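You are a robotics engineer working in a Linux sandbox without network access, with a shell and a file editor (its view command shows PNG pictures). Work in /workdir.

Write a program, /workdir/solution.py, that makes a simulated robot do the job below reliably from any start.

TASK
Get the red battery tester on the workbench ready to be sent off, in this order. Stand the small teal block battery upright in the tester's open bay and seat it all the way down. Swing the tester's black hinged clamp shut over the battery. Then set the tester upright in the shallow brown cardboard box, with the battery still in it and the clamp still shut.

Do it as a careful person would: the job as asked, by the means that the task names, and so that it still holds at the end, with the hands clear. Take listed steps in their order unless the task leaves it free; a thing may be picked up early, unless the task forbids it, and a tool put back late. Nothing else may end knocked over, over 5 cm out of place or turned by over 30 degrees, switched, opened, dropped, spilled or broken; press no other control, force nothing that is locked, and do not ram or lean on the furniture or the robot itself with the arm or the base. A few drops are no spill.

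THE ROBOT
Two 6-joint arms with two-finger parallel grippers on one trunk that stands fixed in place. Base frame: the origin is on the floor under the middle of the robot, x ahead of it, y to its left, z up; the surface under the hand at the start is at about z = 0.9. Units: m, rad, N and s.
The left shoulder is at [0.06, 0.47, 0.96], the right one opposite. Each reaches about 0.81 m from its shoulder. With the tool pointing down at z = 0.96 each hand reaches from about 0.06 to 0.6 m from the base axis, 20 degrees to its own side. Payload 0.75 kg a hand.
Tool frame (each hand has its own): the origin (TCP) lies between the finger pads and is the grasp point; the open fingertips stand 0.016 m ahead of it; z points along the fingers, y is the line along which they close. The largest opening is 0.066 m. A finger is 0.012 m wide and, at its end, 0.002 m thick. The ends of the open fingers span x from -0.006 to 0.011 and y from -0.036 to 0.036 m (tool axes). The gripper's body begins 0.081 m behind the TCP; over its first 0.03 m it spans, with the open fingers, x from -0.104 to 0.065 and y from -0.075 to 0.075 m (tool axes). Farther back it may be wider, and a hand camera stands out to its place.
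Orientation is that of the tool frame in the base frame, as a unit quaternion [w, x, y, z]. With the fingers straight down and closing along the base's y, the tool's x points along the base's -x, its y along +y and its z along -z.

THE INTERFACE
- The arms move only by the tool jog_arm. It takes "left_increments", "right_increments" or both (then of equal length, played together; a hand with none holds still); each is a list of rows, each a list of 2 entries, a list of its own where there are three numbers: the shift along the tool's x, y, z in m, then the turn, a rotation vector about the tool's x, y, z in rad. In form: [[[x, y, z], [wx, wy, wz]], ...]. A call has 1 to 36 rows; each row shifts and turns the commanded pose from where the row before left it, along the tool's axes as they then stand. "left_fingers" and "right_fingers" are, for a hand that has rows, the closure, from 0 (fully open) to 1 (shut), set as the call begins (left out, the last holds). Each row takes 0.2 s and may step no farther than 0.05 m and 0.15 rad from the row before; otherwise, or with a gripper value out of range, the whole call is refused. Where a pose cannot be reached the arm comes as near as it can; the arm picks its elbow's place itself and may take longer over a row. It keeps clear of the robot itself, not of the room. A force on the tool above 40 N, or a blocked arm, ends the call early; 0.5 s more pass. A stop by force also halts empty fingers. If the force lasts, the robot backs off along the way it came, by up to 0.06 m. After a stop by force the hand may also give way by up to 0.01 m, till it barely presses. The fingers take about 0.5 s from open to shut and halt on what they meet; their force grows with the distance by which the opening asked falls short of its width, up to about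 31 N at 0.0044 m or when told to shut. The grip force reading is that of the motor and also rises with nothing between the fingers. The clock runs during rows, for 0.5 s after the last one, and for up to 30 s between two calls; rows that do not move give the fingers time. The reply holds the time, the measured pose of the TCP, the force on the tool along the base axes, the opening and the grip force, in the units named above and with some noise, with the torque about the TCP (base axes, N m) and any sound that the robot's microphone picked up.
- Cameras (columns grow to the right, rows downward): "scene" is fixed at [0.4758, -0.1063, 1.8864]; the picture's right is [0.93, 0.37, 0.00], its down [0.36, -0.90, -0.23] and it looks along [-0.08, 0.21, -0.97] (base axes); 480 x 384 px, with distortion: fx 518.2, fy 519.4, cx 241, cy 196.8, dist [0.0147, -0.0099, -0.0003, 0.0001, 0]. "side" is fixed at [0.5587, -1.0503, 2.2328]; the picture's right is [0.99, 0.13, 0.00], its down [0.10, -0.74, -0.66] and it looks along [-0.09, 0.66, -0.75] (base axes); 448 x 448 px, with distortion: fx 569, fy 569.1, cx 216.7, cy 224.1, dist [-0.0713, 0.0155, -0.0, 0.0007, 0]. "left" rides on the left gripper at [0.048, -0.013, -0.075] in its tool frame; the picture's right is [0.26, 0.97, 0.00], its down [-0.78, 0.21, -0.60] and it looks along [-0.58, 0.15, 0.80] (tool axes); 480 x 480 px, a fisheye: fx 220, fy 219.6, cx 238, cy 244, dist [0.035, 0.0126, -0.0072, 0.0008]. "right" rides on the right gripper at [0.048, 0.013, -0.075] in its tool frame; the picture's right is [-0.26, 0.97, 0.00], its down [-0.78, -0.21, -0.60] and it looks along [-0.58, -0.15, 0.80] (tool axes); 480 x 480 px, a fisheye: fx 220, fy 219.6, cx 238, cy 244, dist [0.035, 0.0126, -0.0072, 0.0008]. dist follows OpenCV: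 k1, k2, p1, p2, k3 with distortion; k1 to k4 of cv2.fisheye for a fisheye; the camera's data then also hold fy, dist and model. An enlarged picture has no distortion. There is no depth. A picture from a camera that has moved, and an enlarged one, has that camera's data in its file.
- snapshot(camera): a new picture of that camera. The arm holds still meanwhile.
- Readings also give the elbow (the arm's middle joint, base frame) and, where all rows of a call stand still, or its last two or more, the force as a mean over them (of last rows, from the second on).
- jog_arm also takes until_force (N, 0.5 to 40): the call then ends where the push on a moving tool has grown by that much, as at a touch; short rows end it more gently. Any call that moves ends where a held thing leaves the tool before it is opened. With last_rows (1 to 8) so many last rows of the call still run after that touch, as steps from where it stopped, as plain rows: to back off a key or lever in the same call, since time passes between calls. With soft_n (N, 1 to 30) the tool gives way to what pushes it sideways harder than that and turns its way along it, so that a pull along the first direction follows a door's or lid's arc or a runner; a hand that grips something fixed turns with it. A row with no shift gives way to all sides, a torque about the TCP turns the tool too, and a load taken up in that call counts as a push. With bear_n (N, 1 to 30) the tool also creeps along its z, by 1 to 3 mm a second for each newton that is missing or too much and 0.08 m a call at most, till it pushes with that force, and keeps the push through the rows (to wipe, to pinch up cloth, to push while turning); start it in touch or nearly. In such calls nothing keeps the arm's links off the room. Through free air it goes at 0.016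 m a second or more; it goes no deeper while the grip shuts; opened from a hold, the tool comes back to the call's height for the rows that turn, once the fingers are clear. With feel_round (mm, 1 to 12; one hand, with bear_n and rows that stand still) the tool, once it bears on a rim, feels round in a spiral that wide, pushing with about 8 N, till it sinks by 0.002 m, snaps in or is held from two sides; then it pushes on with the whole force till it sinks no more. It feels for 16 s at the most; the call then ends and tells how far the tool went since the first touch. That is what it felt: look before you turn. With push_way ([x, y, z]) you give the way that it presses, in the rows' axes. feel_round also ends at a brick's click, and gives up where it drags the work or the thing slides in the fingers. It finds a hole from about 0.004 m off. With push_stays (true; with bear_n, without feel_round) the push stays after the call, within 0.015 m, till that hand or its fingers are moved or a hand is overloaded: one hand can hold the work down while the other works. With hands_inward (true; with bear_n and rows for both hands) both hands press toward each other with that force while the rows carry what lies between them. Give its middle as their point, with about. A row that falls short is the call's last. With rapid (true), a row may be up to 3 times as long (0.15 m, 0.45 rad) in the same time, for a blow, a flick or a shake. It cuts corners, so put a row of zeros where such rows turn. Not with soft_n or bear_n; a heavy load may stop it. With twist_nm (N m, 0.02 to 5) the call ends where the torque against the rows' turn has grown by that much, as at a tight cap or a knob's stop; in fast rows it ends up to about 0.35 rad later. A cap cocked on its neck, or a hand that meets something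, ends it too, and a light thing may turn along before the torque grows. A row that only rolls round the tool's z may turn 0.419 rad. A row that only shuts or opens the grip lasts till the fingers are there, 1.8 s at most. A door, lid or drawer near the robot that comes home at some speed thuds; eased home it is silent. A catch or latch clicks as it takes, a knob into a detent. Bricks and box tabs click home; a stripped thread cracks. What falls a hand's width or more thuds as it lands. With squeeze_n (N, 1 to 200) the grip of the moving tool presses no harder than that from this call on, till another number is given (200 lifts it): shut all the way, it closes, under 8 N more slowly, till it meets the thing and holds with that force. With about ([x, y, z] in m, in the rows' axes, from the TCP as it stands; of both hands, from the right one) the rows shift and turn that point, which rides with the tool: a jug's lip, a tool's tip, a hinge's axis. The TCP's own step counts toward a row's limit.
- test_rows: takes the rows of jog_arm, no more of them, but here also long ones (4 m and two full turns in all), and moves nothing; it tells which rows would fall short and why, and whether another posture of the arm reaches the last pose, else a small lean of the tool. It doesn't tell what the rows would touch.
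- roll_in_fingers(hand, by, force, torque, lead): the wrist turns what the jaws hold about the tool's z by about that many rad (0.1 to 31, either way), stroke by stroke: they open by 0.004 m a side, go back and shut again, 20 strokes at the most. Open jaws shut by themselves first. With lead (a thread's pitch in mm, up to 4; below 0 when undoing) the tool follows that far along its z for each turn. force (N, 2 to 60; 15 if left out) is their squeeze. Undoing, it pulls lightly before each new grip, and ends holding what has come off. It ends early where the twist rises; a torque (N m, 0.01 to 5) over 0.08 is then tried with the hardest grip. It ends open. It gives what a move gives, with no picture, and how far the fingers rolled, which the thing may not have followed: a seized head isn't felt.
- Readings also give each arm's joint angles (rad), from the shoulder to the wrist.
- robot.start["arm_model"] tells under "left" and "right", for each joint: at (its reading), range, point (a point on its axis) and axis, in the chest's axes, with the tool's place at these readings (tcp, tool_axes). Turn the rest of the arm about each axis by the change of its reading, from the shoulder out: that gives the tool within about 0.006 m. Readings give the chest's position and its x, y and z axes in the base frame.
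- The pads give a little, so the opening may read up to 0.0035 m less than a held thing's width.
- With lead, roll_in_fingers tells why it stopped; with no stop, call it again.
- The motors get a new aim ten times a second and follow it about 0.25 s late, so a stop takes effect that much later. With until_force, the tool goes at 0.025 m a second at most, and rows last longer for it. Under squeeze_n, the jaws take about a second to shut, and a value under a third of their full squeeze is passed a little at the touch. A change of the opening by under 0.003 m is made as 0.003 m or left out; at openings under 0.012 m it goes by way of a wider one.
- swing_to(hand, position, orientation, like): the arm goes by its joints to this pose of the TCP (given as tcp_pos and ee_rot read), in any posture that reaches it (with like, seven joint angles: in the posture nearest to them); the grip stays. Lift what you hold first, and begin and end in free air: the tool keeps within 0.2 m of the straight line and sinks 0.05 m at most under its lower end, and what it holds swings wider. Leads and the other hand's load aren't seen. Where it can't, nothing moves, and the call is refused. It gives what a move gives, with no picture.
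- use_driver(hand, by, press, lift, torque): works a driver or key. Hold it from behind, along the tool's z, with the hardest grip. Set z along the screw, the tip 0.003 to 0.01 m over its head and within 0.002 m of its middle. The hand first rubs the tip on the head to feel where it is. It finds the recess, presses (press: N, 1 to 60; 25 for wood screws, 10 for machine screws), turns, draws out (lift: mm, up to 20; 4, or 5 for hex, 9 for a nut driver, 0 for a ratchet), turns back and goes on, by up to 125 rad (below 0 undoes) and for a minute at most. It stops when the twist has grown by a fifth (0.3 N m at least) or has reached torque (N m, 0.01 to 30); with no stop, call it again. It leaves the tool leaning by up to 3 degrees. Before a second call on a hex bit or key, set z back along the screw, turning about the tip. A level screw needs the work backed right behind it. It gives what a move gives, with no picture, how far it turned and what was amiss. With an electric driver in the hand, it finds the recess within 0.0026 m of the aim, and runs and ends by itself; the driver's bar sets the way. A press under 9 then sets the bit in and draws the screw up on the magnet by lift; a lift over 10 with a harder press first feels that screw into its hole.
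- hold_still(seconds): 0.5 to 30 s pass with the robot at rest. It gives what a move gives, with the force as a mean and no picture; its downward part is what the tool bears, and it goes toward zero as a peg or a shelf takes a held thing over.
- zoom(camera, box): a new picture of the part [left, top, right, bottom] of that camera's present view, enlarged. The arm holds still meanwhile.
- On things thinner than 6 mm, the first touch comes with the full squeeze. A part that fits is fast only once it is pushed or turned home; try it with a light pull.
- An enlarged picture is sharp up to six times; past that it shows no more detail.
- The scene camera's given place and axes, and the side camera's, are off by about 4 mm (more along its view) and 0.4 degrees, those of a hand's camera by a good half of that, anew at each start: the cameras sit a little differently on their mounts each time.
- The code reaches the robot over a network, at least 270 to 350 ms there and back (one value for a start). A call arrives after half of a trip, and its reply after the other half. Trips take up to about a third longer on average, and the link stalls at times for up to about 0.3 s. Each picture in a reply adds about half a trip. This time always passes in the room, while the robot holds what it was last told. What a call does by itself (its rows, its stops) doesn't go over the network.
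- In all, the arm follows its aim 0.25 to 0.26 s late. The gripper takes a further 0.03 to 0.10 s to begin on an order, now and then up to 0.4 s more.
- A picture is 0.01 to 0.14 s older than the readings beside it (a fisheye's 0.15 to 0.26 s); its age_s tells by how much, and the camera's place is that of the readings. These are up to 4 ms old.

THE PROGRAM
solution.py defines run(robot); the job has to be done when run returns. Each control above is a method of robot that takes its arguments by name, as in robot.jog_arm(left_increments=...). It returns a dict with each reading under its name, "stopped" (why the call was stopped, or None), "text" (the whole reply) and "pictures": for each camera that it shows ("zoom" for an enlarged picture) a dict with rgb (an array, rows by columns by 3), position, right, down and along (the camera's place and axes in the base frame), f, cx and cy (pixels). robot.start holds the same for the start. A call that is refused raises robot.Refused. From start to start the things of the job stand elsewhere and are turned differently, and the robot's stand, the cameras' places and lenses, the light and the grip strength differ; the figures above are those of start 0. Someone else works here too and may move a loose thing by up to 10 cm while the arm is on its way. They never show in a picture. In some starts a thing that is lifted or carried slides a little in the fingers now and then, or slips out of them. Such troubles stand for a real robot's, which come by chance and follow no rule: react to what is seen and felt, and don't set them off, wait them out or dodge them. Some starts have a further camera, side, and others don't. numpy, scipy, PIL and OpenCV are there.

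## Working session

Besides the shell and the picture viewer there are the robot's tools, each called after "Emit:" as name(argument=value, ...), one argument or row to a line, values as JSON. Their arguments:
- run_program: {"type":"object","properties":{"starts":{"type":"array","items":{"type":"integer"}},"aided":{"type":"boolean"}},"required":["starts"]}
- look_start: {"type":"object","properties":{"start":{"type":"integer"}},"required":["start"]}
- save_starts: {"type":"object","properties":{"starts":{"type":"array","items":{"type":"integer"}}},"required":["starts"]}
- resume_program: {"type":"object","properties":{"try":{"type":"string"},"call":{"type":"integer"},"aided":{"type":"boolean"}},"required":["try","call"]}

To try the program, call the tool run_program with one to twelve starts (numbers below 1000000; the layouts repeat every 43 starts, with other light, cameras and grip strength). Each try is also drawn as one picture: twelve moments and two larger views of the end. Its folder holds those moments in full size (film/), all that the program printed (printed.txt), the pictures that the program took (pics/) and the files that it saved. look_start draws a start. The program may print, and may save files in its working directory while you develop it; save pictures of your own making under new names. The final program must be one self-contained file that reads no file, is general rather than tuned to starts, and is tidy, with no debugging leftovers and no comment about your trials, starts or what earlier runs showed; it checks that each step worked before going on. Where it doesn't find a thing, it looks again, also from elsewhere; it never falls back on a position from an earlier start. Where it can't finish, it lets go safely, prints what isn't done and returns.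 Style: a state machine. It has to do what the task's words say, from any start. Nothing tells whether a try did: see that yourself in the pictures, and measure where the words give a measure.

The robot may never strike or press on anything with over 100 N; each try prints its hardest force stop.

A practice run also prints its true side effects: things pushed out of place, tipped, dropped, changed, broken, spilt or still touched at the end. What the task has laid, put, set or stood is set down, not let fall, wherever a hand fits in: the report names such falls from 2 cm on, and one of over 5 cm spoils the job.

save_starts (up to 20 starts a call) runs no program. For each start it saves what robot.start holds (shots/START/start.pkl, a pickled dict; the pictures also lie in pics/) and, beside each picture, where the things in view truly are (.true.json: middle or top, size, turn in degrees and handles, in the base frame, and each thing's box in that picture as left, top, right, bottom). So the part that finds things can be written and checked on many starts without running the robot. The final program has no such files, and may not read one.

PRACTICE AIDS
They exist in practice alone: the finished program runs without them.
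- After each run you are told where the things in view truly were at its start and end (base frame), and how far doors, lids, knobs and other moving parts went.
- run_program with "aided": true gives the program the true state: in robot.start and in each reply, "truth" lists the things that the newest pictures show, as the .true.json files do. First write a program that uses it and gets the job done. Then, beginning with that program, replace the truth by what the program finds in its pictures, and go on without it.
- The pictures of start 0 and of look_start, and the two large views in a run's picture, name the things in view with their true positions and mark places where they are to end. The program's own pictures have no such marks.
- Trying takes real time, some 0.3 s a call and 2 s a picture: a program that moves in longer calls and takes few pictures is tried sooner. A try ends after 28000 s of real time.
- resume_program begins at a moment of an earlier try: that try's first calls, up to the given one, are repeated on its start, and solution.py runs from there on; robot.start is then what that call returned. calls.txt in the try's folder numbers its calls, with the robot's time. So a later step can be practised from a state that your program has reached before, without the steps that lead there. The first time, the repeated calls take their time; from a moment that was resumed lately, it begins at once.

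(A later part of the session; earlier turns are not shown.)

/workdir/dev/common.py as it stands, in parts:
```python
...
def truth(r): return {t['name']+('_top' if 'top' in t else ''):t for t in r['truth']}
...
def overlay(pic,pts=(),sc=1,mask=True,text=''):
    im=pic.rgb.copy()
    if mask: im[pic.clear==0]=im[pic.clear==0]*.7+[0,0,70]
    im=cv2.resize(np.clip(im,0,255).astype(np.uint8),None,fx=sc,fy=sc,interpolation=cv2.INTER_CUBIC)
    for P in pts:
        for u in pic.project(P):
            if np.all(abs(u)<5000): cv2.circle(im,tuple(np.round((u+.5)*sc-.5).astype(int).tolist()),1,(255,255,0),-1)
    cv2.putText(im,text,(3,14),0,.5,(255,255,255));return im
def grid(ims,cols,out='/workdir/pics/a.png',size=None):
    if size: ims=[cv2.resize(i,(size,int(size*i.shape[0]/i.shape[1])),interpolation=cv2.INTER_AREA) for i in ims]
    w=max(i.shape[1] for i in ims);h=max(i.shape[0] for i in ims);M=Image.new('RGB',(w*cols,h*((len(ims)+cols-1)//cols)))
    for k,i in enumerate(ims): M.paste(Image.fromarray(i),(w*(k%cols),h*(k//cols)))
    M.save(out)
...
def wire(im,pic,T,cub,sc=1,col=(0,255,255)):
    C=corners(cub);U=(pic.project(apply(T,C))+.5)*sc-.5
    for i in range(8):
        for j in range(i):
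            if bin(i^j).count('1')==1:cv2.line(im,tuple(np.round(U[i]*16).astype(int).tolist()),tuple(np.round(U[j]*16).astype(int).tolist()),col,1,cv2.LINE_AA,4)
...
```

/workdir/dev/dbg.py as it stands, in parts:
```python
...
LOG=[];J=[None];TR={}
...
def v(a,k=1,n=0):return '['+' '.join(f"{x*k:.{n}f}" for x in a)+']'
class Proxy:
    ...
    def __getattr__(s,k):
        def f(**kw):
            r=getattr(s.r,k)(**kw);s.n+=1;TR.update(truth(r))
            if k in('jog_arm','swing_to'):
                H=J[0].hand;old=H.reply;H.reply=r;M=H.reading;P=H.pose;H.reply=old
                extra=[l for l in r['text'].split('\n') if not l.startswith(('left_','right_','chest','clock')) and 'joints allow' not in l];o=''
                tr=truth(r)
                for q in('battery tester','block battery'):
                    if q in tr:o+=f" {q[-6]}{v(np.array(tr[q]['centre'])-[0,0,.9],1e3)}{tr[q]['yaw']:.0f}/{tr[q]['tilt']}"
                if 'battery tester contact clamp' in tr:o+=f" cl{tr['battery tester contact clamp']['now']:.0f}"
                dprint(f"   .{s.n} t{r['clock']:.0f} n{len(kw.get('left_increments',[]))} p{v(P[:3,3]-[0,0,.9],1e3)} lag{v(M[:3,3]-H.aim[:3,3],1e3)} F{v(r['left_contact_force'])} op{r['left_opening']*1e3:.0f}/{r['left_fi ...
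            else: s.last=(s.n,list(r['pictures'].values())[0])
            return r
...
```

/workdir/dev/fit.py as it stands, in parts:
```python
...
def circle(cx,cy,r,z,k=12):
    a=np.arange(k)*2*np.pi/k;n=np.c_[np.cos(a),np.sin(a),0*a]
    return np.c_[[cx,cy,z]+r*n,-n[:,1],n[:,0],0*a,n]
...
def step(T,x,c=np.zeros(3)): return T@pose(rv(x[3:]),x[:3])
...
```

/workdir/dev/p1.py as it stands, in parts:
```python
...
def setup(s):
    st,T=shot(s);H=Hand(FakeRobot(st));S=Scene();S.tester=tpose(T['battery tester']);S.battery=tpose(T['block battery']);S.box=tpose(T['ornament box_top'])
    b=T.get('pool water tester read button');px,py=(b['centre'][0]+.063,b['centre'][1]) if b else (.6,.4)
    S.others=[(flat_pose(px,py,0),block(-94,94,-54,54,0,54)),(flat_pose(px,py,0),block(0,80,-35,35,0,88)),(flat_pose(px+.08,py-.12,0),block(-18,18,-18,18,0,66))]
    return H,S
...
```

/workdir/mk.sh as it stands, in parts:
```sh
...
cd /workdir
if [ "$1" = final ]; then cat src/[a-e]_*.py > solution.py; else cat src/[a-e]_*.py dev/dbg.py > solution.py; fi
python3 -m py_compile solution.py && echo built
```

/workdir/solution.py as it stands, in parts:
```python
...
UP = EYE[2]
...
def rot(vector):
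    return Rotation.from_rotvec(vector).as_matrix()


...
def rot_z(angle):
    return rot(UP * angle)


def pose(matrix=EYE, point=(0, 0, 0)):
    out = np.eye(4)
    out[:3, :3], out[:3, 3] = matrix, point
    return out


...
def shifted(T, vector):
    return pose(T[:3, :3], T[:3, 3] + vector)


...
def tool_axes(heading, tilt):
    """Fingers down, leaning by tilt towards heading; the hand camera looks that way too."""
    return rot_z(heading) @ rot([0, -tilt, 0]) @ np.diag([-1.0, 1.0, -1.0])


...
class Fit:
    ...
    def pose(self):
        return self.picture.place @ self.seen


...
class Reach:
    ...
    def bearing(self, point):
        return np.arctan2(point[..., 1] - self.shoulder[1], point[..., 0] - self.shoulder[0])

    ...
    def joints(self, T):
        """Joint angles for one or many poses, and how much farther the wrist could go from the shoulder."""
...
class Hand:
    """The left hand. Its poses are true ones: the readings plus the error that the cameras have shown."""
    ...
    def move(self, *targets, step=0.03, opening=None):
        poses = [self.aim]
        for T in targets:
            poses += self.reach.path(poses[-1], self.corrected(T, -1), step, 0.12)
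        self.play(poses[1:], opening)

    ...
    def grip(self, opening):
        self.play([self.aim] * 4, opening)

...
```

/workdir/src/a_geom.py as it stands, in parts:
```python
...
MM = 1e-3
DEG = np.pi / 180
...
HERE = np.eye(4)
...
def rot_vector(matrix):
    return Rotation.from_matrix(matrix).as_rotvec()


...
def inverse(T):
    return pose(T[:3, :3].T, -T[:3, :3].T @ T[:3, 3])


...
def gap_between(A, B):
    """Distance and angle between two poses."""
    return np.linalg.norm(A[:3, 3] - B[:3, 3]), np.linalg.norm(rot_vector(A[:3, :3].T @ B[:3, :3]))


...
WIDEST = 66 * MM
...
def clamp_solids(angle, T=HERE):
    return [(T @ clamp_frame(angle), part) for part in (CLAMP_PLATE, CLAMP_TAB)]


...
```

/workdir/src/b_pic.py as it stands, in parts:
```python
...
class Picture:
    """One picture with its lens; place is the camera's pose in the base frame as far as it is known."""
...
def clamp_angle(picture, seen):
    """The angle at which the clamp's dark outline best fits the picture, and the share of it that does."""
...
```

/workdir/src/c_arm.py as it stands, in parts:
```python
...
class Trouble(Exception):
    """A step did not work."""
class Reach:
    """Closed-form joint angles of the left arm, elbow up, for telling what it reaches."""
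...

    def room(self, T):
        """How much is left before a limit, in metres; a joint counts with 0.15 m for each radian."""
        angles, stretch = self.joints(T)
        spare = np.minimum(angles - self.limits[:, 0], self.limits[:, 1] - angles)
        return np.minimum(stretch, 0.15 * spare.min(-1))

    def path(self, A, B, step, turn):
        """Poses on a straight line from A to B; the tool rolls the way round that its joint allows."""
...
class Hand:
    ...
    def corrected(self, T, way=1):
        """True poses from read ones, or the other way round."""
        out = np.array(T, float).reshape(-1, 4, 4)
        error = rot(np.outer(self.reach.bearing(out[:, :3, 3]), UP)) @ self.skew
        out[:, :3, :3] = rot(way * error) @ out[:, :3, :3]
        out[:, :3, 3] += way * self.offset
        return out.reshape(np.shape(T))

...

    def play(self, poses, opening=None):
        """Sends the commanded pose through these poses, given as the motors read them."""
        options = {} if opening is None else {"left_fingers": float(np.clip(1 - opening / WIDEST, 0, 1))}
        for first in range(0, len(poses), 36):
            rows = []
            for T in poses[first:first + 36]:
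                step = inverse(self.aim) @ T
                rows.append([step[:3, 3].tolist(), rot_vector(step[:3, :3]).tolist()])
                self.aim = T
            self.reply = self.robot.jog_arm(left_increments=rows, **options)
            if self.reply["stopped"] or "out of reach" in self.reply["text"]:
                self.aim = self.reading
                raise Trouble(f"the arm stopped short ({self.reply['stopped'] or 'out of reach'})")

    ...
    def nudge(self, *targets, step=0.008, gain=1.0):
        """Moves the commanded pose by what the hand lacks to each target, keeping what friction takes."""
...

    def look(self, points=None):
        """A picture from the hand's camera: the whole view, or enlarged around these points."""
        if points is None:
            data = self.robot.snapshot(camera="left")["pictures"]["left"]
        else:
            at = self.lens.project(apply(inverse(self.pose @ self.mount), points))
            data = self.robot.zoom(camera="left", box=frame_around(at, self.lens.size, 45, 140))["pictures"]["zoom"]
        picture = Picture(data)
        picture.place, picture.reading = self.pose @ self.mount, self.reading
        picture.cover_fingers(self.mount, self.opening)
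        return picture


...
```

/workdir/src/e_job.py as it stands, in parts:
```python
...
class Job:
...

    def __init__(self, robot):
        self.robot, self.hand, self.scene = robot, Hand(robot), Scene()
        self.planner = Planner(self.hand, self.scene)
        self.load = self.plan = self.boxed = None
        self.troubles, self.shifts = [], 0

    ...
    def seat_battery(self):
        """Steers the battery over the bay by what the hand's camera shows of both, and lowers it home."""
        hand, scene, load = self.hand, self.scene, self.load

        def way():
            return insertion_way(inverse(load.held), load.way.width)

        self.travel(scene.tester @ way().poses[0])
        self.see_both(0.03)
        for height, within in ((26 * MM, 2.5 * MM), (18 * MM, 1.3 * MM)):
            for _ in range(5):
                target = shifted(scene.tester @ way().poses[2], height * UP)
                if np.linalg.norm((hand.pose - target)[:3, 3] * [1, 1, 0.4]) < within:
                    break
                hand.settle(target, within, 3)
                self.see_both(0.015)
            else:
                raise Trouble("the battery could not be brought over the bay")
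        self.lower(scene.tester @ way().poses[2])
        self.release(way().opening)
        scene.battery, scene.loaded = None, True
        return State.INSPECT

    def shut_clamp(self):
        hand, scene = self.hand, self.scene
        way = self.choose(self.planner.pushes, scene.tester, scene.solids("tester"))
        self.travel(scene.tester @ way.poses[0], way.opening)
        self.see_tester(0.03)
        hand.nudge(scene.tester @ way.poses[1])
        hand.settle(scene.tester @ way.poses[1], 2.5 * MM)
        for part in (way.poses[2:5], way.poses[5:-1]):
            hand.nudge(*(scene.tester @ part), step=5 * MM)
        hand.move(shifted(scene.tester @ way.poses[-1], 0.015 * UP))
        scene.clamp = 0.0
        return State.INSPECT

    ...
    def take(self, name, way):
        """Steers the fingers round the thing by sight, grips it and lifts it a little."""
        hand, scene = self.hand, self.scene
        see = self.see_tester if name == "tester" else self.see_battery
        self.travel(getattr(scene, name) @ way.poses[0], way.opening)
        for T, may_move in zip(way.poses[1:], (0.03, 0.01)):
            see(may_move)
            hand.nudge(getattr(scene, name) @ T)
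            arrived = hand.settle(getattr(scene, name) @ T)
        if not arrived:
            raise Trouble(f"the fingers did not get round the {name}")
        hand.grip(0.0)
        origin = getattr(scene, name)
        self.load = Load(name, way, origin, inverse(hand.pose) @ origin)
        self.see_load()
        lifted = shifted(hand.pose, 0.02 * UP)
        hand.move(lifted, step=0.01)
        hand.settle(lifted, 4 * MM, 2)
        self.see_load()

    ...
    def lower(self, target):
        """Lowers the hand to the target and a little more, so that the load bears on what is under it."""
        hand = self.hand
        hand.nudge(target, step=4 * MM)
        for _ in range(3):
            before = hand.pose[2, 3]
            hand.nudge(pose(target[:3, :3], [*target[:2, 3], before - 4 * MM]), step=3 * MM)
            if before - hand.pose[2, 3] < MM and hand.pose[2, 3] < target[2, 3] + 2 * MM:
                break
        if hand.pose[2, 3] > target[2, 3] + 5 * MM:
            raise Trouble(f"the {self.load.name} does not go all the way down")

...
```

```bash
cd /workdir; cut -c1-170 runs/010_start3/dbg.txt | head -175
```

```text
== CLEAR_RIGHT_ARM TNone BNone cl115 loadedFalse skew[0.0 0.0 0.0] off[0 0 0]
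== SURVEY TNone BNone cl115 loadedFalse skew[0.0 0.0 0.0] off[0 0 0]
   .1 t2 n4 p[304 192 275] lag[-1 -0 -5] F[-4 6 -10] op66/0 t[526 191 39]-84/0 a[390 203 24]133/0 cl115  
   search_tester #2 0.97 360 (525,191,-0.3 y-85 l0.1)
   search_tester #3 0.98 370 (527,189,-1.2 y-84 l0.2)
   search_tester #4 0.98 368 (527,169,0.6 y-86 l2.0)
   .5 t6 n7 p[493 202 212] lag[-2 2 1] F[-16 9 -8] op66/0 t[526 191 39]-84/0 a[390 203 24]133/0 cl115  
   fit_tester #6 0.94 352 (527,185,1.5 y-87 l0.6)
   fit_tester #8 0.92 343 (525,192,-0.3 y-85 l0.1)
   clamp_angle 110 0.70
   search_box (498,-50,0.0 y0 l0.0) 0.54
   .9 t11 n7 p[367 110 294] lag[7 -3 -16] F[0 -2 -6] op66/0 t[526 191 39]-84/0 a[390 203 24]133/0 cl115  
   search_box (500,-50,0.0 y0 l0.0) 0.53
   .11 t15 n7 p[385 203 164] lag[1 -3 8] F[1 -2 4] op66/0 t[526 191 39]-84/0 a[390 203 24]133/0 cl115  
   search_battery #12 1.00 102 (390,199,-3.9 y133 l1.0)
   marked_way_round (390,199,-3.9 y133 l1.0) 0.59
   find_obstacles [636 -274 90 8 54] [685 333 28 17 54] [608 456 70 106 54] [466 586 148 16 54] [798 588 14 32 54] [686 596 68 6 54] [614 -276 6 68 126] [670 327 14 12 78
== DECIDE T(525,191,0.0 y-85 l0.0) B(390,199,0.0 y133 l0.0) cl110 loadedFalse skew[-0.4 0.4 2.2] off[-0 5 -1]
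== TAKE_BATTERY T(525,191,0.0 y-85 l0.0) B(390,199,0.0 y133 l0.0) cl110 loadedFalse skew[-0.4 0.4 2.2] off[-0 5 -1]
 choose h90t20
 take battery h90t20
   .14 t21 n15 p[403 212 91] lag[-1 0 2] F[-17 8 -6] op50/0 t[526 191 39]-84/0 a[390 203 24]133/0 cl115  
   fit_battery #15 1.00 102 (389,203,-2.4 y133 l2.3)
   .16 t23 n4 p[399 211 67] lag[2 1 6] F[4 0 7] op50/0 t[526 191 39]-84/0 a[390 203 24]133/0 cl115  
   .17 t24 n1 p[398 211 62] lag[3 1 5] F[5 -1 6] op50/0 t[526 191 39]-84/0 a[390 203 24]133/0 cl115  
   .18 t25 n1 p[395 210 60] lag[2 1 2] F[5 -3 5] op50/0 t[526 191 39]-84/0 a[390 203 24]133/0 cl115  
   .19 t26 n1 p[395 211 60] lag[2 1 -1] F[-3 2 -2] op50/0 t[526 191 39]-84/0 a[390 203 24]133/0 cl115  
   .20 t27 n1 p[395 211 60] lag[1 1 -4] F[-4 4 -3] op50/0 t[526 191 39]-84/0 a[390 203 24]133/0 cl115  
   .21 t28 n1 p[395 211 61] lag[0 2 -5] F[-10 5 -6] op50/0 t[526 191 39]-84/0 a[390 203 24]133/0 cl115  
   fit_battery #22 0.97 99 (389,205,0.5 y133 l2.3)
   .23 t30 n3 p[393 206 49] lag[3 1 2] F[7 -4 4] op50/0 t[526 191 39]-84/0 a[390 203 24]133/0 cl115  
   .24 t31 n1 p[390 205 44] lag[2 -0 3] F[6 -4 4] op50/0 t[526 191 39]-84/0 a[390 203 24]133/0 cl115  
   .25 t32 n1 p[390 206 43] lag[2 -1 4] F[-1 -1 3] op50/0 t[526 191 39]-84/0 a[390 203 24]133/0 cl115  
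   .26 t34 n4 p[390 206 43] lag[2 -1 3] F[-3 1 2] op25/33 t[526 191 39]-84/0 a[390 203 24]133/0 cl115  
   fit_battery #27 0.95 57 (389,206,0.1 y133 l2.2)
   tip in load [-1.6 1.7 26.5] turn [-0 2 -0]
   .28 t36 n3 p[388 207 53] lag[-2 1 -10] F[-6 3 -7] op25/34 t[526 191 39]-84/0 a[388 204 34]133/1 cl115  
   .29 t37 n2 p[390 206 56] lag[-2 1 -15] F[2 -1 -9] op25/32 t[526 191 39]-84/0 a[390 203 37]133/1 cl115  
   fit_battery #30 0.98 60 (388,206,13.7 y133 l1.3)
   tip in load [-1.6 1.8 26.5] turn [-0 2 0]
== SEAT_BATTERY T(525,191,0.0 y-85 l0.0) B(389,205,0.0 y133 l0.0) cl110 loadedFalse skew[-0.4 0.4 2.2] off[-0 5 1]
   .31 t39 n3 p[389 206 113] lag[-0 0 -16] F[-0 -0 -10] op25/33 t[526 191 39]-84/0 a[389 204 95]133/3 cl115  
   .32 t41 n2 p[391 206 129] lag[2 -0 -16] F[0 -1 -10] op25/33 t[526 191 39]-84/0 a[392 204 110]133/2 cl115  
   .33 t46 n21 p[522 161 130] lag[0 1 1] F[-19 17 -9] op25/33 t[526 191 39]-84/0 a[524 158 104]-84/1 cl115  
   .34 t47 n1 p[523 160 110] lag[1 0 -1] F[8 -5 6] op25/32 t[526 191 39]-84/0 a[524 157 83]-84/1 cl115  
   fit_battery #35 1.00 67 (524,156,61.2 y-85 l1.6)
   tip in load [-2.1 2.0 32.5] turn [1 0 -0]
   fit_tester #35 1.00 197 (526,190,2.7 y-85 l0.6)
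   foot in bay (0,-29,28.2 y-0 l1.0)
   .36 t49 n4 p[548 162 106] lag[-1 1 1] F[-22 17 -9] op25/33 t[526 191 39]-84/0 a[549 159 83]-84/1 cl115  
   .37 t50 n1 p[552 161 104] lag[-2 -1 1] F[-24 17 -9] op25/33 t[526 191 39]-84/0 a[552 158 81]-84/0 cl115  
   fit_battery #38 0.99 68 (553,158,55.0 y-85 l0.5)
   tip in load [-1.9 1.5 33.3] turn [1 -0 -0]
   fit_tester #38 1.00 255 (526,192,-0.6 y-85 l0.1)
   foot in bay (2,-1,25.7 y-0 l0.6)
   .39 t52 n1 p[554 161 102] lag[-0 -1 4] F[-8 6 -1] op25/32 t[526 191 39]-84/0 a[555 159 77]-84/0 cl115  
   .40 t53 n1 p[554 162 97] lag[1 -1 3] F[6 -5 7] op25/33 t[526 191 39]-84/0 a[555 160 73]-84/0 cl115  
   .41 t54 n1 p[554 163 94] lag[2 0 0] F[8 -6 6] op25/33 t[526 191 39]-84/0 a[554 161 70]-84/1 cl115  
   fit_battery #42 0.96 65 (554,161,45.4 y-85 l0.5)
   tip in load [-1.8 1.7 32.9] turn [1 -0 -0]
   fit_tester #42 0.98 258 (526,192,-0.1 y-85 l0.1)
   foot in bay (-1,0,15.5 y0 l0.5)
   .43 t55 n1 p[554 163 92] lag[3 1 -4] F[12 -9 6] op25/32 t[526 191 39]-84/0 a[554 161 68]-84/1 cl115  
   .44 t56 n1 p[552 163 91] lag[2 2 -10] F[-11 9 -6] op25/32 t[526 191 39]-84/0 a[553 161 67]-84/1 cl115  
   .45 t57 n1 p[553 161 92] lag[2 1 -14] F[21 -17 6] op25/32 t[526 191 39]-84/0 a[553 159 67]-84/1 cl115  
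   fit_battery #46 0.99 66 (553,159,42.9 y-85 l0.4)
   tip in load [-1.9 1.8 32.6] turn [0 -1 -1]
   fit_tester #46 1.00 243 (526,192,0.0 y-85 l0.1)
   foot in bay (1,-1,12.8 y-0 l0.4)
   .47 t59 n1 p[552 161 95] lag[1 -0 -15] F[-10 7 -9] op25/32 t[526 191 39]-84/0 a[552 159 70]-84/1 cl115  
   .48 t60 n1 p[554 162 95] lag[2 0 -17] F[20 -13 4] op25/33 t[526 191 39]-84/0 a[554 160 70]-83/1 cl115  
   fit_battery #49 0.96 65 (555,161,45.8 y-84 l0.7)
   tip in load [-1.8 1.7 32.9] turn [1 -0 -1]
   fit_tester #49 0.99 260 (526,192,-0.2 y-85 l0.1)
   foot in bay (-0,1,16.1 y0 l0.6)
 lower (553,162,79.0 y-174 l160.5)
   .50 t62 n5 p[553 160 82] lag[2 -2 -14] F[20 -16 5] op25/32 t[526 191 39]-84/0 a[553 158 58]-84/1 cl115  
   .51 t64 n2 p[552 160 79] lag[1 -3 -13] F[21 -17 6] op25/33 t[526 191 39]-84/0 a[553 158 54]-84/1 cl115  
   .52 t65 n2 p[552 161 79] lag[-0 -4 -9] F[21 -16 9] op25/33 t[526 191 39]-84/0 a[553 159 54]-84/1 cl115  
   .53 t67 n4 p[552 163 75] lag[-0 -2 -13] F[19 -15 5] op34/0 t[526 191 39]-84/0 a[554 159 54]-84/0 cl115  
   .54 t68 n5 p[538 162 107] lag[3 1 -25] F[-0 1 -9] op34/0 t[526 191 39]-84/0 a[553 160 54]-84/0 cl115  
== INSPECT T(526,192,0.0 y-85 l0.0) BNone cl110 loadedTrue skew[-0.2 0.7 2.2] off[-0 5 -1]
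   .55 t70 n5 p[501 199 198] lag[6 -3 -13] F[21 -15 9] op66/0 t[526 191 39]-84/0 a[553 160 54]-84/0 cl115  
   fit_tester #56 0.95 299 (528,191,1.0 y-84 l0.4)
   clamp_angle 112 0.54
   fit_battery #56 1.00 64 (554,161,29.5 y-84 l1.1)
== DECIDE T(526,192,0.0 y-84 l0.0) BNone cl112 loadedTrue skew[-0.2 1.1 2.2] off[-0 5 -2]
== SHUT_CLAMP T(526,192,0.0 y-84 l0.0) BNone cl112 loadedTrue skew[-0.2 1.1 2.2] off[-0 5 -2]
 choose h-0t60
   .57 t75 n11 p[590 210 161] lag[-0 1 1] F[-26 3 -5] op66/0 t[526 191 39]-84/0 a[553 160 54]-84/0 cl115  
   fit_tester #58 0.90 166 (531,194,-3.1 y-82 l1.7)
   .59 t78 n6 p[597 174 140] lag[1 1 6] F[4 0 6] op66/0 t[526 191 39]-84/0 a[553 160 54]-84/0 cl115  
   .60 t79 n1 p[597 172 133] lag[2 0 4] F[5 -0 6] op66/0 t[526 191 39]-84/0 a[553 160 54]-84/0 cl115  
   .61 t82 n11 p[555 168 118] lag[5 1 -17] F[24 -6 -1] op66/0 t[526 191 39]-84/0 a[553 160 54]-84/0 cl93  
   .62 t85 n11 p[518 161 126] lag[5 -0 -15] F[21 -5 -1] op66/0 t[518 189 39]-89/0 a[542 157 54]-88/0 cl35  
   .63 t86 n2 p[517 203 150] lag[5 -2 -13] F[13 -4 -2] op66/0 t[518 189 39]-89/0 a[542 157 54]-88/0 cl1  
== INSPECT T(527,196,0.0 y-82 l0.0) BNone cl0 loadedTrue skew[-0.2 2.8 2.2] off[0 5 -0]
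   .64 t88 n7 p[522 236 213] lag[0 1 2] F[-22 9 -13] op66/0 t[518 189 39]-89/0 a[542 157 54]-88/0 cl1  
   fit_tester #65 0.72 201 (520,187,-8.0 y-88 l6.9)
   search_tester #65 0.86 255 (514,193,1.3 y-89 l1.5)
   clamp_angle -2 0.27
!!! the clamp is not seen well
== LET_GO T(519,192,0.0 y-89 l0.0) BNone cl0 loadedTrue skew[0.3 1.4 2.2] off[0 5 -2]
== SURVEY T(519,192,0.0 y-89 l0.0) BNone cl0 loadedTrue skew[0.3 1.4 2.2] off[0 5 -2]
   .66 t92 n9 p[372 259 274] lag[7 -2 -6] F[15 -10 12] op66/0 t[518 189 39]-89/0 a[542 157 54]-88/0 cl1  
   search_tester #67 0.73 271 (518,190,-0.3 y-89 l0.1)
   search_tester #68 0.16 61 (557,261,-0.2 y-31 l0.0)
   search_tester #69 0.88 228 (521,185,-1.4 y-90 l2.0)
   .70 t97 n6 p[488 199 213] lag[-2 1 1] F[-18 10 -10] op66/0 t[518 189 39]-89/0 a[542 157 54]-88/0 cl1  
   fit_tester #71 0.98 261 (517,193,-0.2 y-89 l0.7)
   fit_tester #73 0.96 255 (517,190,-0.7 y-89 l0.1)
   clamp_angle -2 0.49
   search_box (500,-48,0.0 y0 l0.0) 0.46
   .74 t101 n7 p[367 114 299] lag[5 -1 -11] F[12 -14 13] op66/0 t[518 189 39]-89/0 a[542 157 54]-88/0 cl1  
   search_box (503,-48,0.0 y0 l0.0) 0.47
   .76 t105 n8 p[515 176 151] lag[-1 -2 2] F[-19 13 -9] op66/0 t[518 189 39]-89/0 a[542 157 54]-88/0 cl1  
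   search_battery #77 0.48 49 (558,154,-1.7 y86 l9.9)
   .78 t109 n12 p[457 426 117] lag[1 1 7] F[-2 -2 6] op66/0 t[518 189 39]-89/0 a[542 157 54]-88/0 cl1  
   search_battery #79 0.11 11 (509,437,11.0 y-152 l90.9)
!!! the battery was not found
== LET_GO T(518,190,0.0 y-89 l0.0) BNone cl0 loadedFalse skew[-0.3 1.0 2.5] off[0 4 -1]
== SURVEY T(518,190,0.0 y-89 l0.0) BNone cl0 loadedFalse skew[-0.3 1.0 2.5] off[0 4 -1]
   .80 t113 n13 p[245 153 282] lag[1 4 2] F[-5 13 -14] op66/0 t[518 189 39]-89/0 a[542 157 54]-88/0 cl1  
   search_tester #81 0.73 272 (518,190,-0.3 y-89 l0.1)
   search_tester #82 0.78 292 (519,188,-1.3 y-88 l0.2)
   search_tester #83 0.72 78 (505,176,11.7 y-2 l11.6)
   .84 t118 n9 p[485 202 214] lag[-4 2 2] F[-17 10 -11] op66/0 t[518 189 39]-89/0 a[542 157 54]-88/0 cl1  
   fit_tester #85 0.94 257 (518,190,1.0 y-89 l0.2)
   fit_tester #87 0.94 257 (517,190,-0.4 y-89 l0.1)
   clamp_angle -2 0.50
   search_box (498,-50,0.0 y0 l0.0) 0.53
   .88 t123 n7 p[366 109 294] lag[5 -4 -16] F[3 -4 -4] op66/0 t[518 189 39]-89/0 a[542 157 54]-88/0 cl1  
   search_box (500,-48,0.0 y0 l0.0) 0.53
   find_obstacles [688 -266 16 142 54] [770 296 6 8 30] [684 332 30 17 54] [770 326 7 10 30] [606 456 108 70 54] [580 596 186 6 54] [688 -266 16 142 126] [672 327 17 15 7
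== DECIDE T(517,190,0.0 y-89 l0.0) BNone cl0 loadedTrue skew[-0.3 1.1 2.5] off[1 5 -1]
== TAKE_TESTER T(517,190,0.0 y-89 l0.0) BNone cl0 loadedTrue skew[-0.3 1.1 2.5] off[1 5 -1]
 choose h90t20
 take tester h90t20
   .90 t130 n11 p[519 155 102] lag[1 -1 3] F[5 -6 6] op56/0 t[518 189 39]-89/0 a[542 157 54]-88/0 cl1  
   fit_tester #91 0.99 263 (518,189,1.3 y-89 l0.2)
   .92 t132 n4 p[529 153 77] lag[2 -3 8] F[3 -3 6] op56/0 t[518 189 39]-89/0 a[542 157 54]-88/0 cl1  
   .93 t133 n1 p[529 155 72] lag[2 -3 6] F[0 0 5] op56/0 t[518 189 39]-89/0 a[542 157 54]-88/0 cl1  
   fit_tester #94 0.88 215 (518,189,-1.3 y-89 l0.2)
   .95 t135 n3 p[535 154 54] lag[1 -4 8] F[2 -4 7] op56/0 t[518 189 39]-89/0 a[542 157 54]-88/0 cl1  
   .96 t136 n1 p[536 156 51] lag[2 -3 7] F[3 -4 6] op56/0 t[518 189 39]-89/0 a[542 157 54]-88/0 cl1  
   .97 t138 n4 p[536 157 50] lag[1 -2 6] F[-3 1 4] op40/33 t[518 188 40]-88/0 a[542 156 54]-88/0 cl1  
   fit_tester #98 0.94 161 (518,188,0.2 y-89 l0.1)
   tip in load [32.1 20.3 33.5] turn [0 -0 -0]
   .99 t140 n3 p[535 156 64] lag[-1 -0 -5] F[-18 14 -8] op40/33 t[516 188 55]-88/1 a[541 156 68]-88/1 cl1  
   fit_tester #100 0.93 170 (516,188,15.3 y-89 l0.8)
   tip in load [32.1 20.4 33.4] turn [0 -0 -0]
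== BOX_TESTER T(518,189,0.0 y-89 l0.0) BNone cl0 loadedTrue skew[-0.2 0.7 2.5] off[1 5 -1]
 put (393,-1,4.0 y180 l0.0)
   .101 t142 n4 p[535 156 135] lag[-0 -1 -2] F[-24 18 -13] op40/34 t[515 188 125]-88/2 a[540 155 139]-88/2 cl1  
   .102 t145 n14 p[364 -17 134] lag[3 2 -2] F[-19 26 -14] op40/33 t[398 1 120]-180/2 a[366 -22 136]-180/2 cl1  
   .103 t146 n1 p[362 -18 137] lag[3 2 -2] F[-18 27 -14] op40/33 t[397 -1 123]180/2 a[364 -24 138]180/2 cl1  
   .104 t148 n4 p[364 -21 60] lag[3 -3 -14] F[15 -23 6] op40/33 t[398 -4 45]180/2 a[365 -27 61]-180/2 cl1  
   .105 t149 n2 p[362 -18 60] lag[3 -2 -26] F[19 -26 0] op40/33 t[396 -1 45]180/2 a[364 -24 61]180/2 cl1  
   .106 t151 n2 p[360 -18 68] lag[2 -2 -30] F[7 -11 -6] op40/33 t[395 -1 54]180/2 a[362 -24 70]180/2 cl1  
   fit_tester #107 0.95 165 (392,-1,15.7 y-180 l2.0)
   tip in load [31.7 20.0 35.8] turn [3 0 -0]
 lower (361,-19,56.0 y90 l162.9)
   .108 t153 n4 p[362 -16 70] lag[3 1 -16] F[-8 12 -10] op40/33 t[397 1 57]180/1 a[364 -22 71]180/1 cl1  
   .109 t154 n2 p[361 -18 80] lag[3 2 -2] F[-16 24 -10] op40/33 t[396 -1 67]180/1 a[364 -23 82]180/1 cl1  
   .110 t155 n2 p[361 -19 76] lag[3 1 -2] F[-16 25 -10] op40/33 t[396 -2 63]180/2 a[364 -25 77]180/2 cl1  
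   .111 t156 n2 p[362 -20 72] lag[3 -0 -2] F[6 -7 4] op40/34 t[396 -2 59]180/2 a[364 -25 73]180/2 cl1  
!!! the tester does not go all the way down
== LET_GO T(518,189,0.0 y-89 l0.0) BNone cl0 loadedTrue skew[-0.2 0.7 2.5] off[1 5 -1]
 put (518,189,0.0 y-89 l0.0)
   .112 t158 n4 p[348 3 109] lag[2 -3 -30] F[1 -2 -12] op40/33 t[383 21 96]180/5 a[350 -3 110]-180/5 cl1  
   .113 t160 n4 p[348 5 137] lag[4 -3 -29] F[1 -1 -11] op40/33 t[383 23 124]180/2 a[350 0 138]180/2 cl1  
   .114 t164 n14 p[511 172 137] lag[-1 -2 -2] F[-21 16 -12] op40/33 t[492 204 125]-89/1 a[516 171 139]-89/1 cl1  
   .115 t165 n4 p[537 156 73] lag[-0 -2 1] F[-10 7 -3] op40/33 t[518 188 60]-89/1 a[541 156 75]-89/1 cl1  
   fit_tester #116 0.93 161 (517,187,21.0 y-89 l0.9)
   tip in load [32.0 20.5 35.3] turn [3 -0 -0]
```

```bash
cd /workdir; cat > dev/e6.py <<'EOF'

import pickle
def run(robot):
    H=Hand(robot);rng=np.random.default_rng(1);L=[]
    def rec(): L.append(dict(cmd=H.reach.joints(H.aim)[0],got=H.reach.joints(H.reading)[0],raw=H.reply['left_joint angles'],aim=H.aim,read=H.reading,F=H.reply['left_contact_force']))
    for P,hd,tl in(((.4,.25,1.12),-.3,.1),((.58,.2,1.1),-.2,.7),((.42,.02,1.08),-1.2,.6)):
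        T=pose(tool_axes(hd,tl),P);H.move(T);rec()
        for k in range(14):
            H.move(shifted(T,rng.uniform(-.03,.03,3))@pose(rot(rng.normal(0,.04,3))),step=rng.choice([.005,.03]));rec()
        for d in(UP,rot_z(H.reach.bearing(T[:3,3]))[:,0]):
            for sg in(-1,1):
                for k in range(9):H.move(shifted(H.aim,d*sg*.004));rec()
        H.grip(None);rec()
    pickle.dump(L,open('log.pkl','wb'))
EOF
cat src/[a-d]_*.py dev/e6.py > solution.py
```

```text
(no output)
```

Emit:
run_program(
  starts=[3,14],
  aided=true,
)

```text
start 3: the program ran to its end; ended at 200 s after 156 calls; force stops 0; side effects: none; picture: runs/011_start3/film.png
truly, at the start (base frame, m): block battery middle [0.39, 0.203, 0.924], turned 133.0 degrees; battery tester bay top [0.554, 0.16, 0.93], turned -174.0 degrees; battery tester contact clamp middle [0.594, 0.164, 1.016], turned to 115.0 degrees (shut 0.0, open 115.0); battery tester middle [0.526, 0.191, 0.939], turned -84.0 degrees; ornament box top [0.5, -0.05, 0.904], turned -180.0 degrees; empty can middle [0.4, -0.45, 0.961], turned -90.0 degrees; battery tester test button middle [0.508, 0.155, 0.938], slid to -0.0 (shut 0.0, open 0.004); pool water tester read button middle [0.537, 0.45, 0.943], slid to -0.0 (shut 0.0, open 0.004); ornament box middle [0.5, -0.05, 0.93], turned -180.0 degrees
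truly, at the end (base frame, m): block battery middle [0.39, 0.203, 0.924], turned 133.0 degrees; battery tester bay top [0.554, 0.16, 0.93], turned -174.0 degrees; battery tester contact clamp middle [0.594, 0.164, 1.016], turned to 115.0 degrees (shut 0.0, open 115.0); battery tester middle [0.526, 0.191, 0.939], turned -84.0 degrees; ornament box top [0.5, -0.05, 0.904], turned -180.0 degrees; ornament box middle [0.5, -0.05, 0.93], turned -180.0 degrees; battery tester test button middle [0.508, 0.155, 0.938], slid to -0.0 (shut 0.0, open 0.004); empty can middle [0.4, -0.45, 0.961], turned -90.0 degrees; pool test drawer middle [0.497, -0.15, 0.742], slid to 0.0 (shut 0.0, open 0.4); date label printer middle [0.663, -0.27, 0.955], turned -90.0 degrees; test vial middle [0.68, 0.33, 0.931], turned -180.0 degrees
truly, parts that move: battery tester contact clamp turns from 0 (shut) to 115 (open) degrees: 115 at the start, 115 to 115 on the way, 115 at the end; battery tester test button slides from 0 (shut) to 4 (open) mm: -0 at the start, -0 to -0 on the way, -0 at the end; pool water tester read button slides from 0 (shut) to 4 (open) mm: -0 at the start, -0 to -0 on the way, -0 at the end; pool water tester light cap turns from 0 (shut) to 110 (open) degrees: -0 at the start, -0 to -0 on the way, -0 at the end; battery drawer slides from 0 (shut) to 400 (open) mm: 0 at the start, 0 to 0 on the way, 0 at the end; pool test drawer slides from 0 (shut) to 400 (open) mm: 0 at the start, 0 to 0 on the way, 0 at the end; date label printer print button slides from 0 (shut) to 4 (open) mm: -0 at the start, -0 to -0 on the way, -0 at the end

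start 14: the program ran to its end; ended at 201 s after 156 calls; force stops 0; side effects: none; picture: runs/011_start14/film.png
truly, at the start (base frame, m): block battery middle [0.416, 0.291, 0.924], turned -84.0 degrees; battery tester bay top [0.605, 0.266, 0.93], turned -69.0 degrees; battery tester contact clamp middle [0.591, 0.304, 1.016], turned to 115.0 degrees (shut 0.0, open 115.0); battery tester middle [0.582, 0.231, 0.939], turned 21.0 degrees; ornament box top [0.49, -0.024, 0.904], turned -4.0 degrees; empty can middle [0.45, -0.45, 0.961], turned -90.0 degrees; battery tester test button middle [0.622, 0.222, 0.938], slid to -0.0 (shut 0.0, open 0.004); pool water tester read button middle [0.587, 0.45, 0.943], slid to -0.0 (shut 0.0, open 0.004); ornament box middle [0.49, -0.024, 0.93], turned -4.0 degrees; pool water tester middle [0.65, 0.45, 0.922], turned -90.0 degrees; pool water tester light cap middle [0.687, 0.45, 0.973], turned to -0.0 degrees (shut 0.0, open 110.0)
truly, at the end (base frame, m): block battery middle [0.416, 0.291, 0.924], turned -84.0 degrees; battery tester bay top [0.605, 0.266, 0.93], turned -69.0 degrees; battery tester contact clamp middle [0.591, 0.304, 1.016], turned to 115.0 degrees (shut 0.0, open 115.0); battery tester middle [0.582, 0.231, 0.939], turned 21.0 degrees; ornament box top [0.49, -0.024, 0.904], turned -4.0 degrees; ornament box middle [0.49, -0.024, 0.93], turned -4.0 degrees; empty can middle [0.45, -0.45, 0.961], turned -90.0 degrees; battery tester test button middle [0.622, 0.222, 0.938], slid to -0.0 (shut 0.0, open 0.004); pool test drawer middle [0.547, -0.15, 0.742], slid to 0.0 (shut 0.0, open 0.4)
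truly, parts that move: battery tester contact clamp turns from 0 (shut) to 115 (open) degrees: 115 at the start, 115 to 115 on the way, 115 at the end; battery tester test button slides from 0 (shut) to 4 (open) mm: -0 at the start, -0 to -0 on the way, -0 at the end; pool water tester read button slides from 0 (shut) to 4 (open) mm: -0 at the start, -0 to -0 on the way, -0 at the end; pool water tester light cap turns from 0 (shut) to 110 (open) degrees: -0 at the start, -0 to -0 on the way, -0 at the end; battery drawer slides from 0 (shut) to 400 (open) mm: 0 at the start, 0 to 0 on the way, 0 at the end; pool test drawer slides from 0 (shut) to 400 (open) mm: 0 at the start, 0 to 0 on the way, 0 at the end
```

```bash
cd /workdir/dev; cat > a6.py <<'EOF'
from common import *
im=np.full((1200,1900,3),255,np.uint8)
for k,s in enumerate((3,14)):
    L=pickle.load(open(f'../runs/011_start{s}/log.pkl','rb'))
    C=np.array([l['cmd'] for l in L]);G=np.array([l['got'] for l in L])
    for j in range(6):
        y0=100+j*200;x0=k*950;cv2.line(im,(x0,y0),(x0+940,y0),(0,0,0))
        sc=1500
        for g in(-.04,-.02,.02,.04):cv2.line(im,(x0,int(y0-g*sc)),(x0+940,int(y0-g*sc)),(220,220,220))
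        for i in range(1,len(L)):
            d=G[i,j]-G[i-1,j];col=(255,0,0) if d>.002 else (0,0,255) if d<-.002 else (150,150,150)
            cv2.circle(im,(x0+i*6,int(y0-(G[i,j]-C[i,j])*sc)),3,col,-1)
            cv2.line(im,(x0+i*6-6,int(y0-(G[i-1,j]-C[i-1,j])*sc)),(x0+i*6,int(y0-(G[i,j]-C[i,j])*sc)),(200,200,200))
Image.fromarray(im).save('../pics/a.png')
EOF
python3 a6.py
```

```text
(no output)
```

View /workdir/pics/a.png

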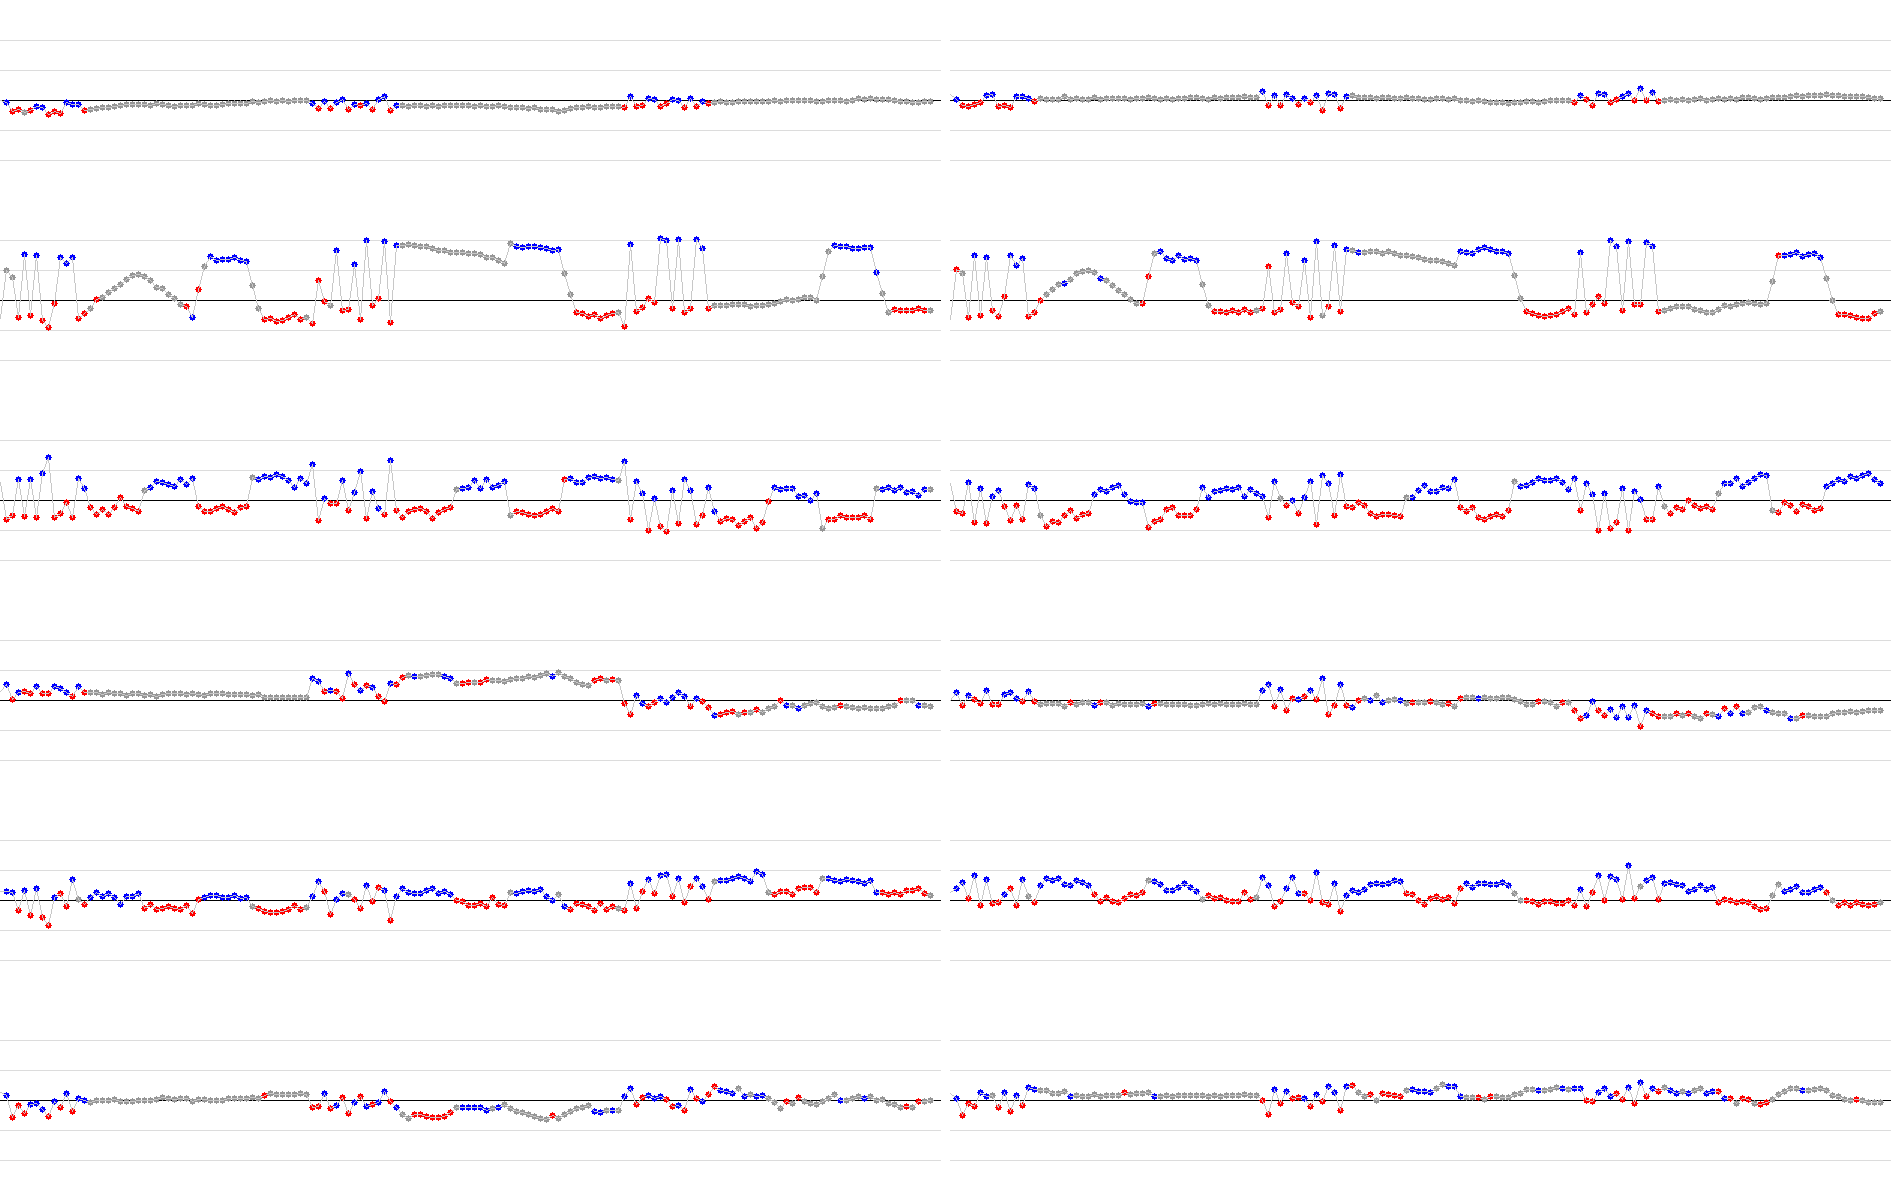

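```bash
cd /workdir; python3 - <<'EOF'
p='src/c_arm.py';s=open(p).read()
s=s.replace('''    def room(self, T):
        """How much''','''    def tool(self, angles):
        """The tool's pose at these joint angles."""
        swing, drop, bend, twist, pitch, roll = angles - self.zero
        upper = rot_z(-swing) @ rot([0, drop, 0])
        lower = upper @ rot([0, bend, 0])
        axes = lower @ rot([-twist, 0, 0]) @ rot([0, pitch + np.pi / 2, 0]) @ rot_z(-roll)
        return pose(axes, self.shoulder + self.upper * upper[:, 0] + self.lower * lower[:, 0] + self.hand * axes[:, 2])

    def room(self, T):
        """How much''')
s=s.replace('''    def __init__(self, robot):
        self.robot, self.reply = robot, robot.start
        self.reach = Reach(robot.start)
        self.aim = self.reading
''','''    SLACK = np.array([0.004, 0.035, 0.016, 0.003, 0.006, 0.004])

    def __init__(self, robot):
        self.robot, self.reply = robot, robot.start
        self.reach = Reach(robot.start)
        self.aim, self.side = self.reading, np.full(6, 0.5)
''')
a=s.index('    def play(self');b=s.index('    def look(self')
s=s[:a]+'''    def play(self, aims, opening=None):
        """Sends the commanded pose through these poses, given as the motors read them."""
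        options = {} if opening is None else {"left_fingers": float(np.clip(1 - opening / WIDEST, 0, 1))}
        rows = []
        for T in aims:
            distance, angle = gap_between(self.aim, T)
            count = int(max(distance / 0.048, angle / 0.145)) + 1
            for part in self.reach.path(self.aim, T, distance / (count - 0.01), 1) if count > 1 else [T]:
                step, self.aim = inverse(self.aim) @ part, part
                rows.append([step[:3, 3].tolist(), rot_vector(step[:3, :3]).tolist()])
        for first in range(0, len(rows), 36):
            self.reply = self.robot.jog_arm(left_increments=rows[first:first + 36], **options)
            if self.reply["stopped"] or "out of reach" in self.reply["text"]:
                self.aim = self.reading
                raise Trouble(f"the arm stopped short ({self.reply['stopped'] or 'out of reach'})")

    def move(self, *targets, step=0.03, opening=None):
        """Goes through the targets in straight lines and eases to a halt.

        Friction makes each joint trail its aim, so the aim jumps across that slack where a joint turns back.
        """
        poses = [self.reading]
        for T in self.corrected(targets, -1):
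            poses += self.reach.path(poses[-1], T, step, 0.11)
        if gap_between(*poses[-2:])[0] > 6 * MM:
            last = self.reach.path(*poses[-2:], gap_between(*poses[-2:])[0] / 5.99, 1)
            poses[-1:] = last[2], last[4], last[-1]
        wanted = self.reach.joints(np.array(poses))[0]
        lead = self.reach.joints(self.aim)[0] - wanted[0] - self.side * self.SLACK
        aims = []
        for before, angles in zip(wanted, wanted[1:]):
            self.side = np.clip(self.side + (angles - before) / 0.004, 0, 1)
            aims.append(self.reach.tool(angles + lead + self.side * self.SLACK))
        self.play(aims, opening)

    def is_at(self, target, within):
        """Whether the hand is at the target; it may be off twice as far in height as sideways."""
        return (np.linalg.norm((self.pose - target)[:3, 3] * [1, 1, 0.5]) < within
                and gap_between(self.pose, target)[1] < 1.2 * DEG + 5 * within)

    def settle(self, target, within=1.5 * MM, tries=5):
        for _ in range(tries):
            if self.is_at(target, within):
                break
            self.move(target, step=0.01)
        return self.is_at(target, 2 * within)

    def grip(self, opening):
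        self.play([self.aim] * 4, opening)

'''+s[b:]
open(p,'w').write(s)

p='src/e_job.py';s=open(p).read()
s=s.replace('''        hand.nudge(scene.tester @ way.poses[1])
        hand.settle(scene.tester @ way.poses[1], 2.5 * MM)
        for part in (way.poses[2:5], way.poses[5:-1]):
            hand.nudge(*(scene.tester @ part), step=5 * MM)''','''        hand.settle(scene.tester @ way.poses[1], 2.5 * MM)
        for part in (way.poses[2:4], way.poses[4:6], way.poses[6:-1]):
            hand.move(*(scene.tester @ part), step=5 * MM)''')
s=s.replace('''            hand.nudge(getattr(scene, name) @ T)
''','')
s=s.replace('''        hand.nudge(target, step=4 * MM)''','''        hand.move(target, step=4 * MM)''')
s=s.replace("hand.nudge(pose(target","hand.move(pose(target")
s=s.replace('''np.linalg.norm((hand.pose - target)[:3, 3] * [1, 1, 0.4]) < within''','hand.is_at(target, within)')
s=s.replace('''        lifted = shifted(hand.pose, 0.02 * UP)
        hand.move(lifted, step=0.01)
        hand.settle(lifted, 4 * MM, 2)''','''        hand.settle(shifted(hand.pose, 0.02 * UP), 3 * MM, 3)''')
open(p,'w').write(s)
p='dev/dbg.py';s=open(p).read()
s=s.replace("lag{v(M[:3,3]-H.aim[:3,3],1e3)} F{v(r['left_contact_force'])}","e{v(P[:3,3]-GOAL[0][:3,3],1e3)} q{v((H.reach.joints(M)[0]-H.reach.joints(H.aim)[0])[1:3],1e3)}")
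s=s.replace("LOG=[];","GOAL=[HERE];LOG=[];")
s=s.replace("def run(robot):","""_mv=Hand.move
def _move(s,*t,**k):
    GOAL[0]=t[-1];return _mv(s,*t,**k)
Hand.move=_move
def run(robot):""")
open(p,'w').write(s)
EOF
cat >> dev/common.py <<'EOF'
def unsnap(d):
    p=Picture(d['pic']);p.place=d['place'];p.clear=np.unpackbits(d['clear'])[:p.clear.size].reshape(p.clear.shape);p.on_hand=d['on_hand'];p.n=d['n'];p.truth=d['truth'];return p
def log(run): return pickle.load(open(f'/workdir/runs/{run}/log.pkl','rb'))
EOF
cat > dev/v9.py <<'EOF'
from common import *
from p1 import setup
H,S=setup(3);T=pose(tool_axes(.5,.6)@rot([.1,0,0]),(.5,.1,1.));print(abs(H.reach.tool(H.reach.joints(T)[0])-T).max())
ims=[]
for run in sys.argv[1:]:
  for n,d in log(run):
    if n=='clamp_angle':
        p=unsnap(d['p']);a,sc=clamp_angle(p,d['seen']);im=overlay(p,text=f"{p.n} {a/DEG:.0f} {sc:.2f} true {p.truth.get('battery tester contact clamp',{}).get('now')}")
        for T,c in clamp_solids(a,d['seen']):wire(im,p,T,c)
        ims.append(im)
grid(ims[:10],5,size=390)
EOF
cd dev; python3 v9.py 010_start3
```

```text
2.220446049250313e-16
```

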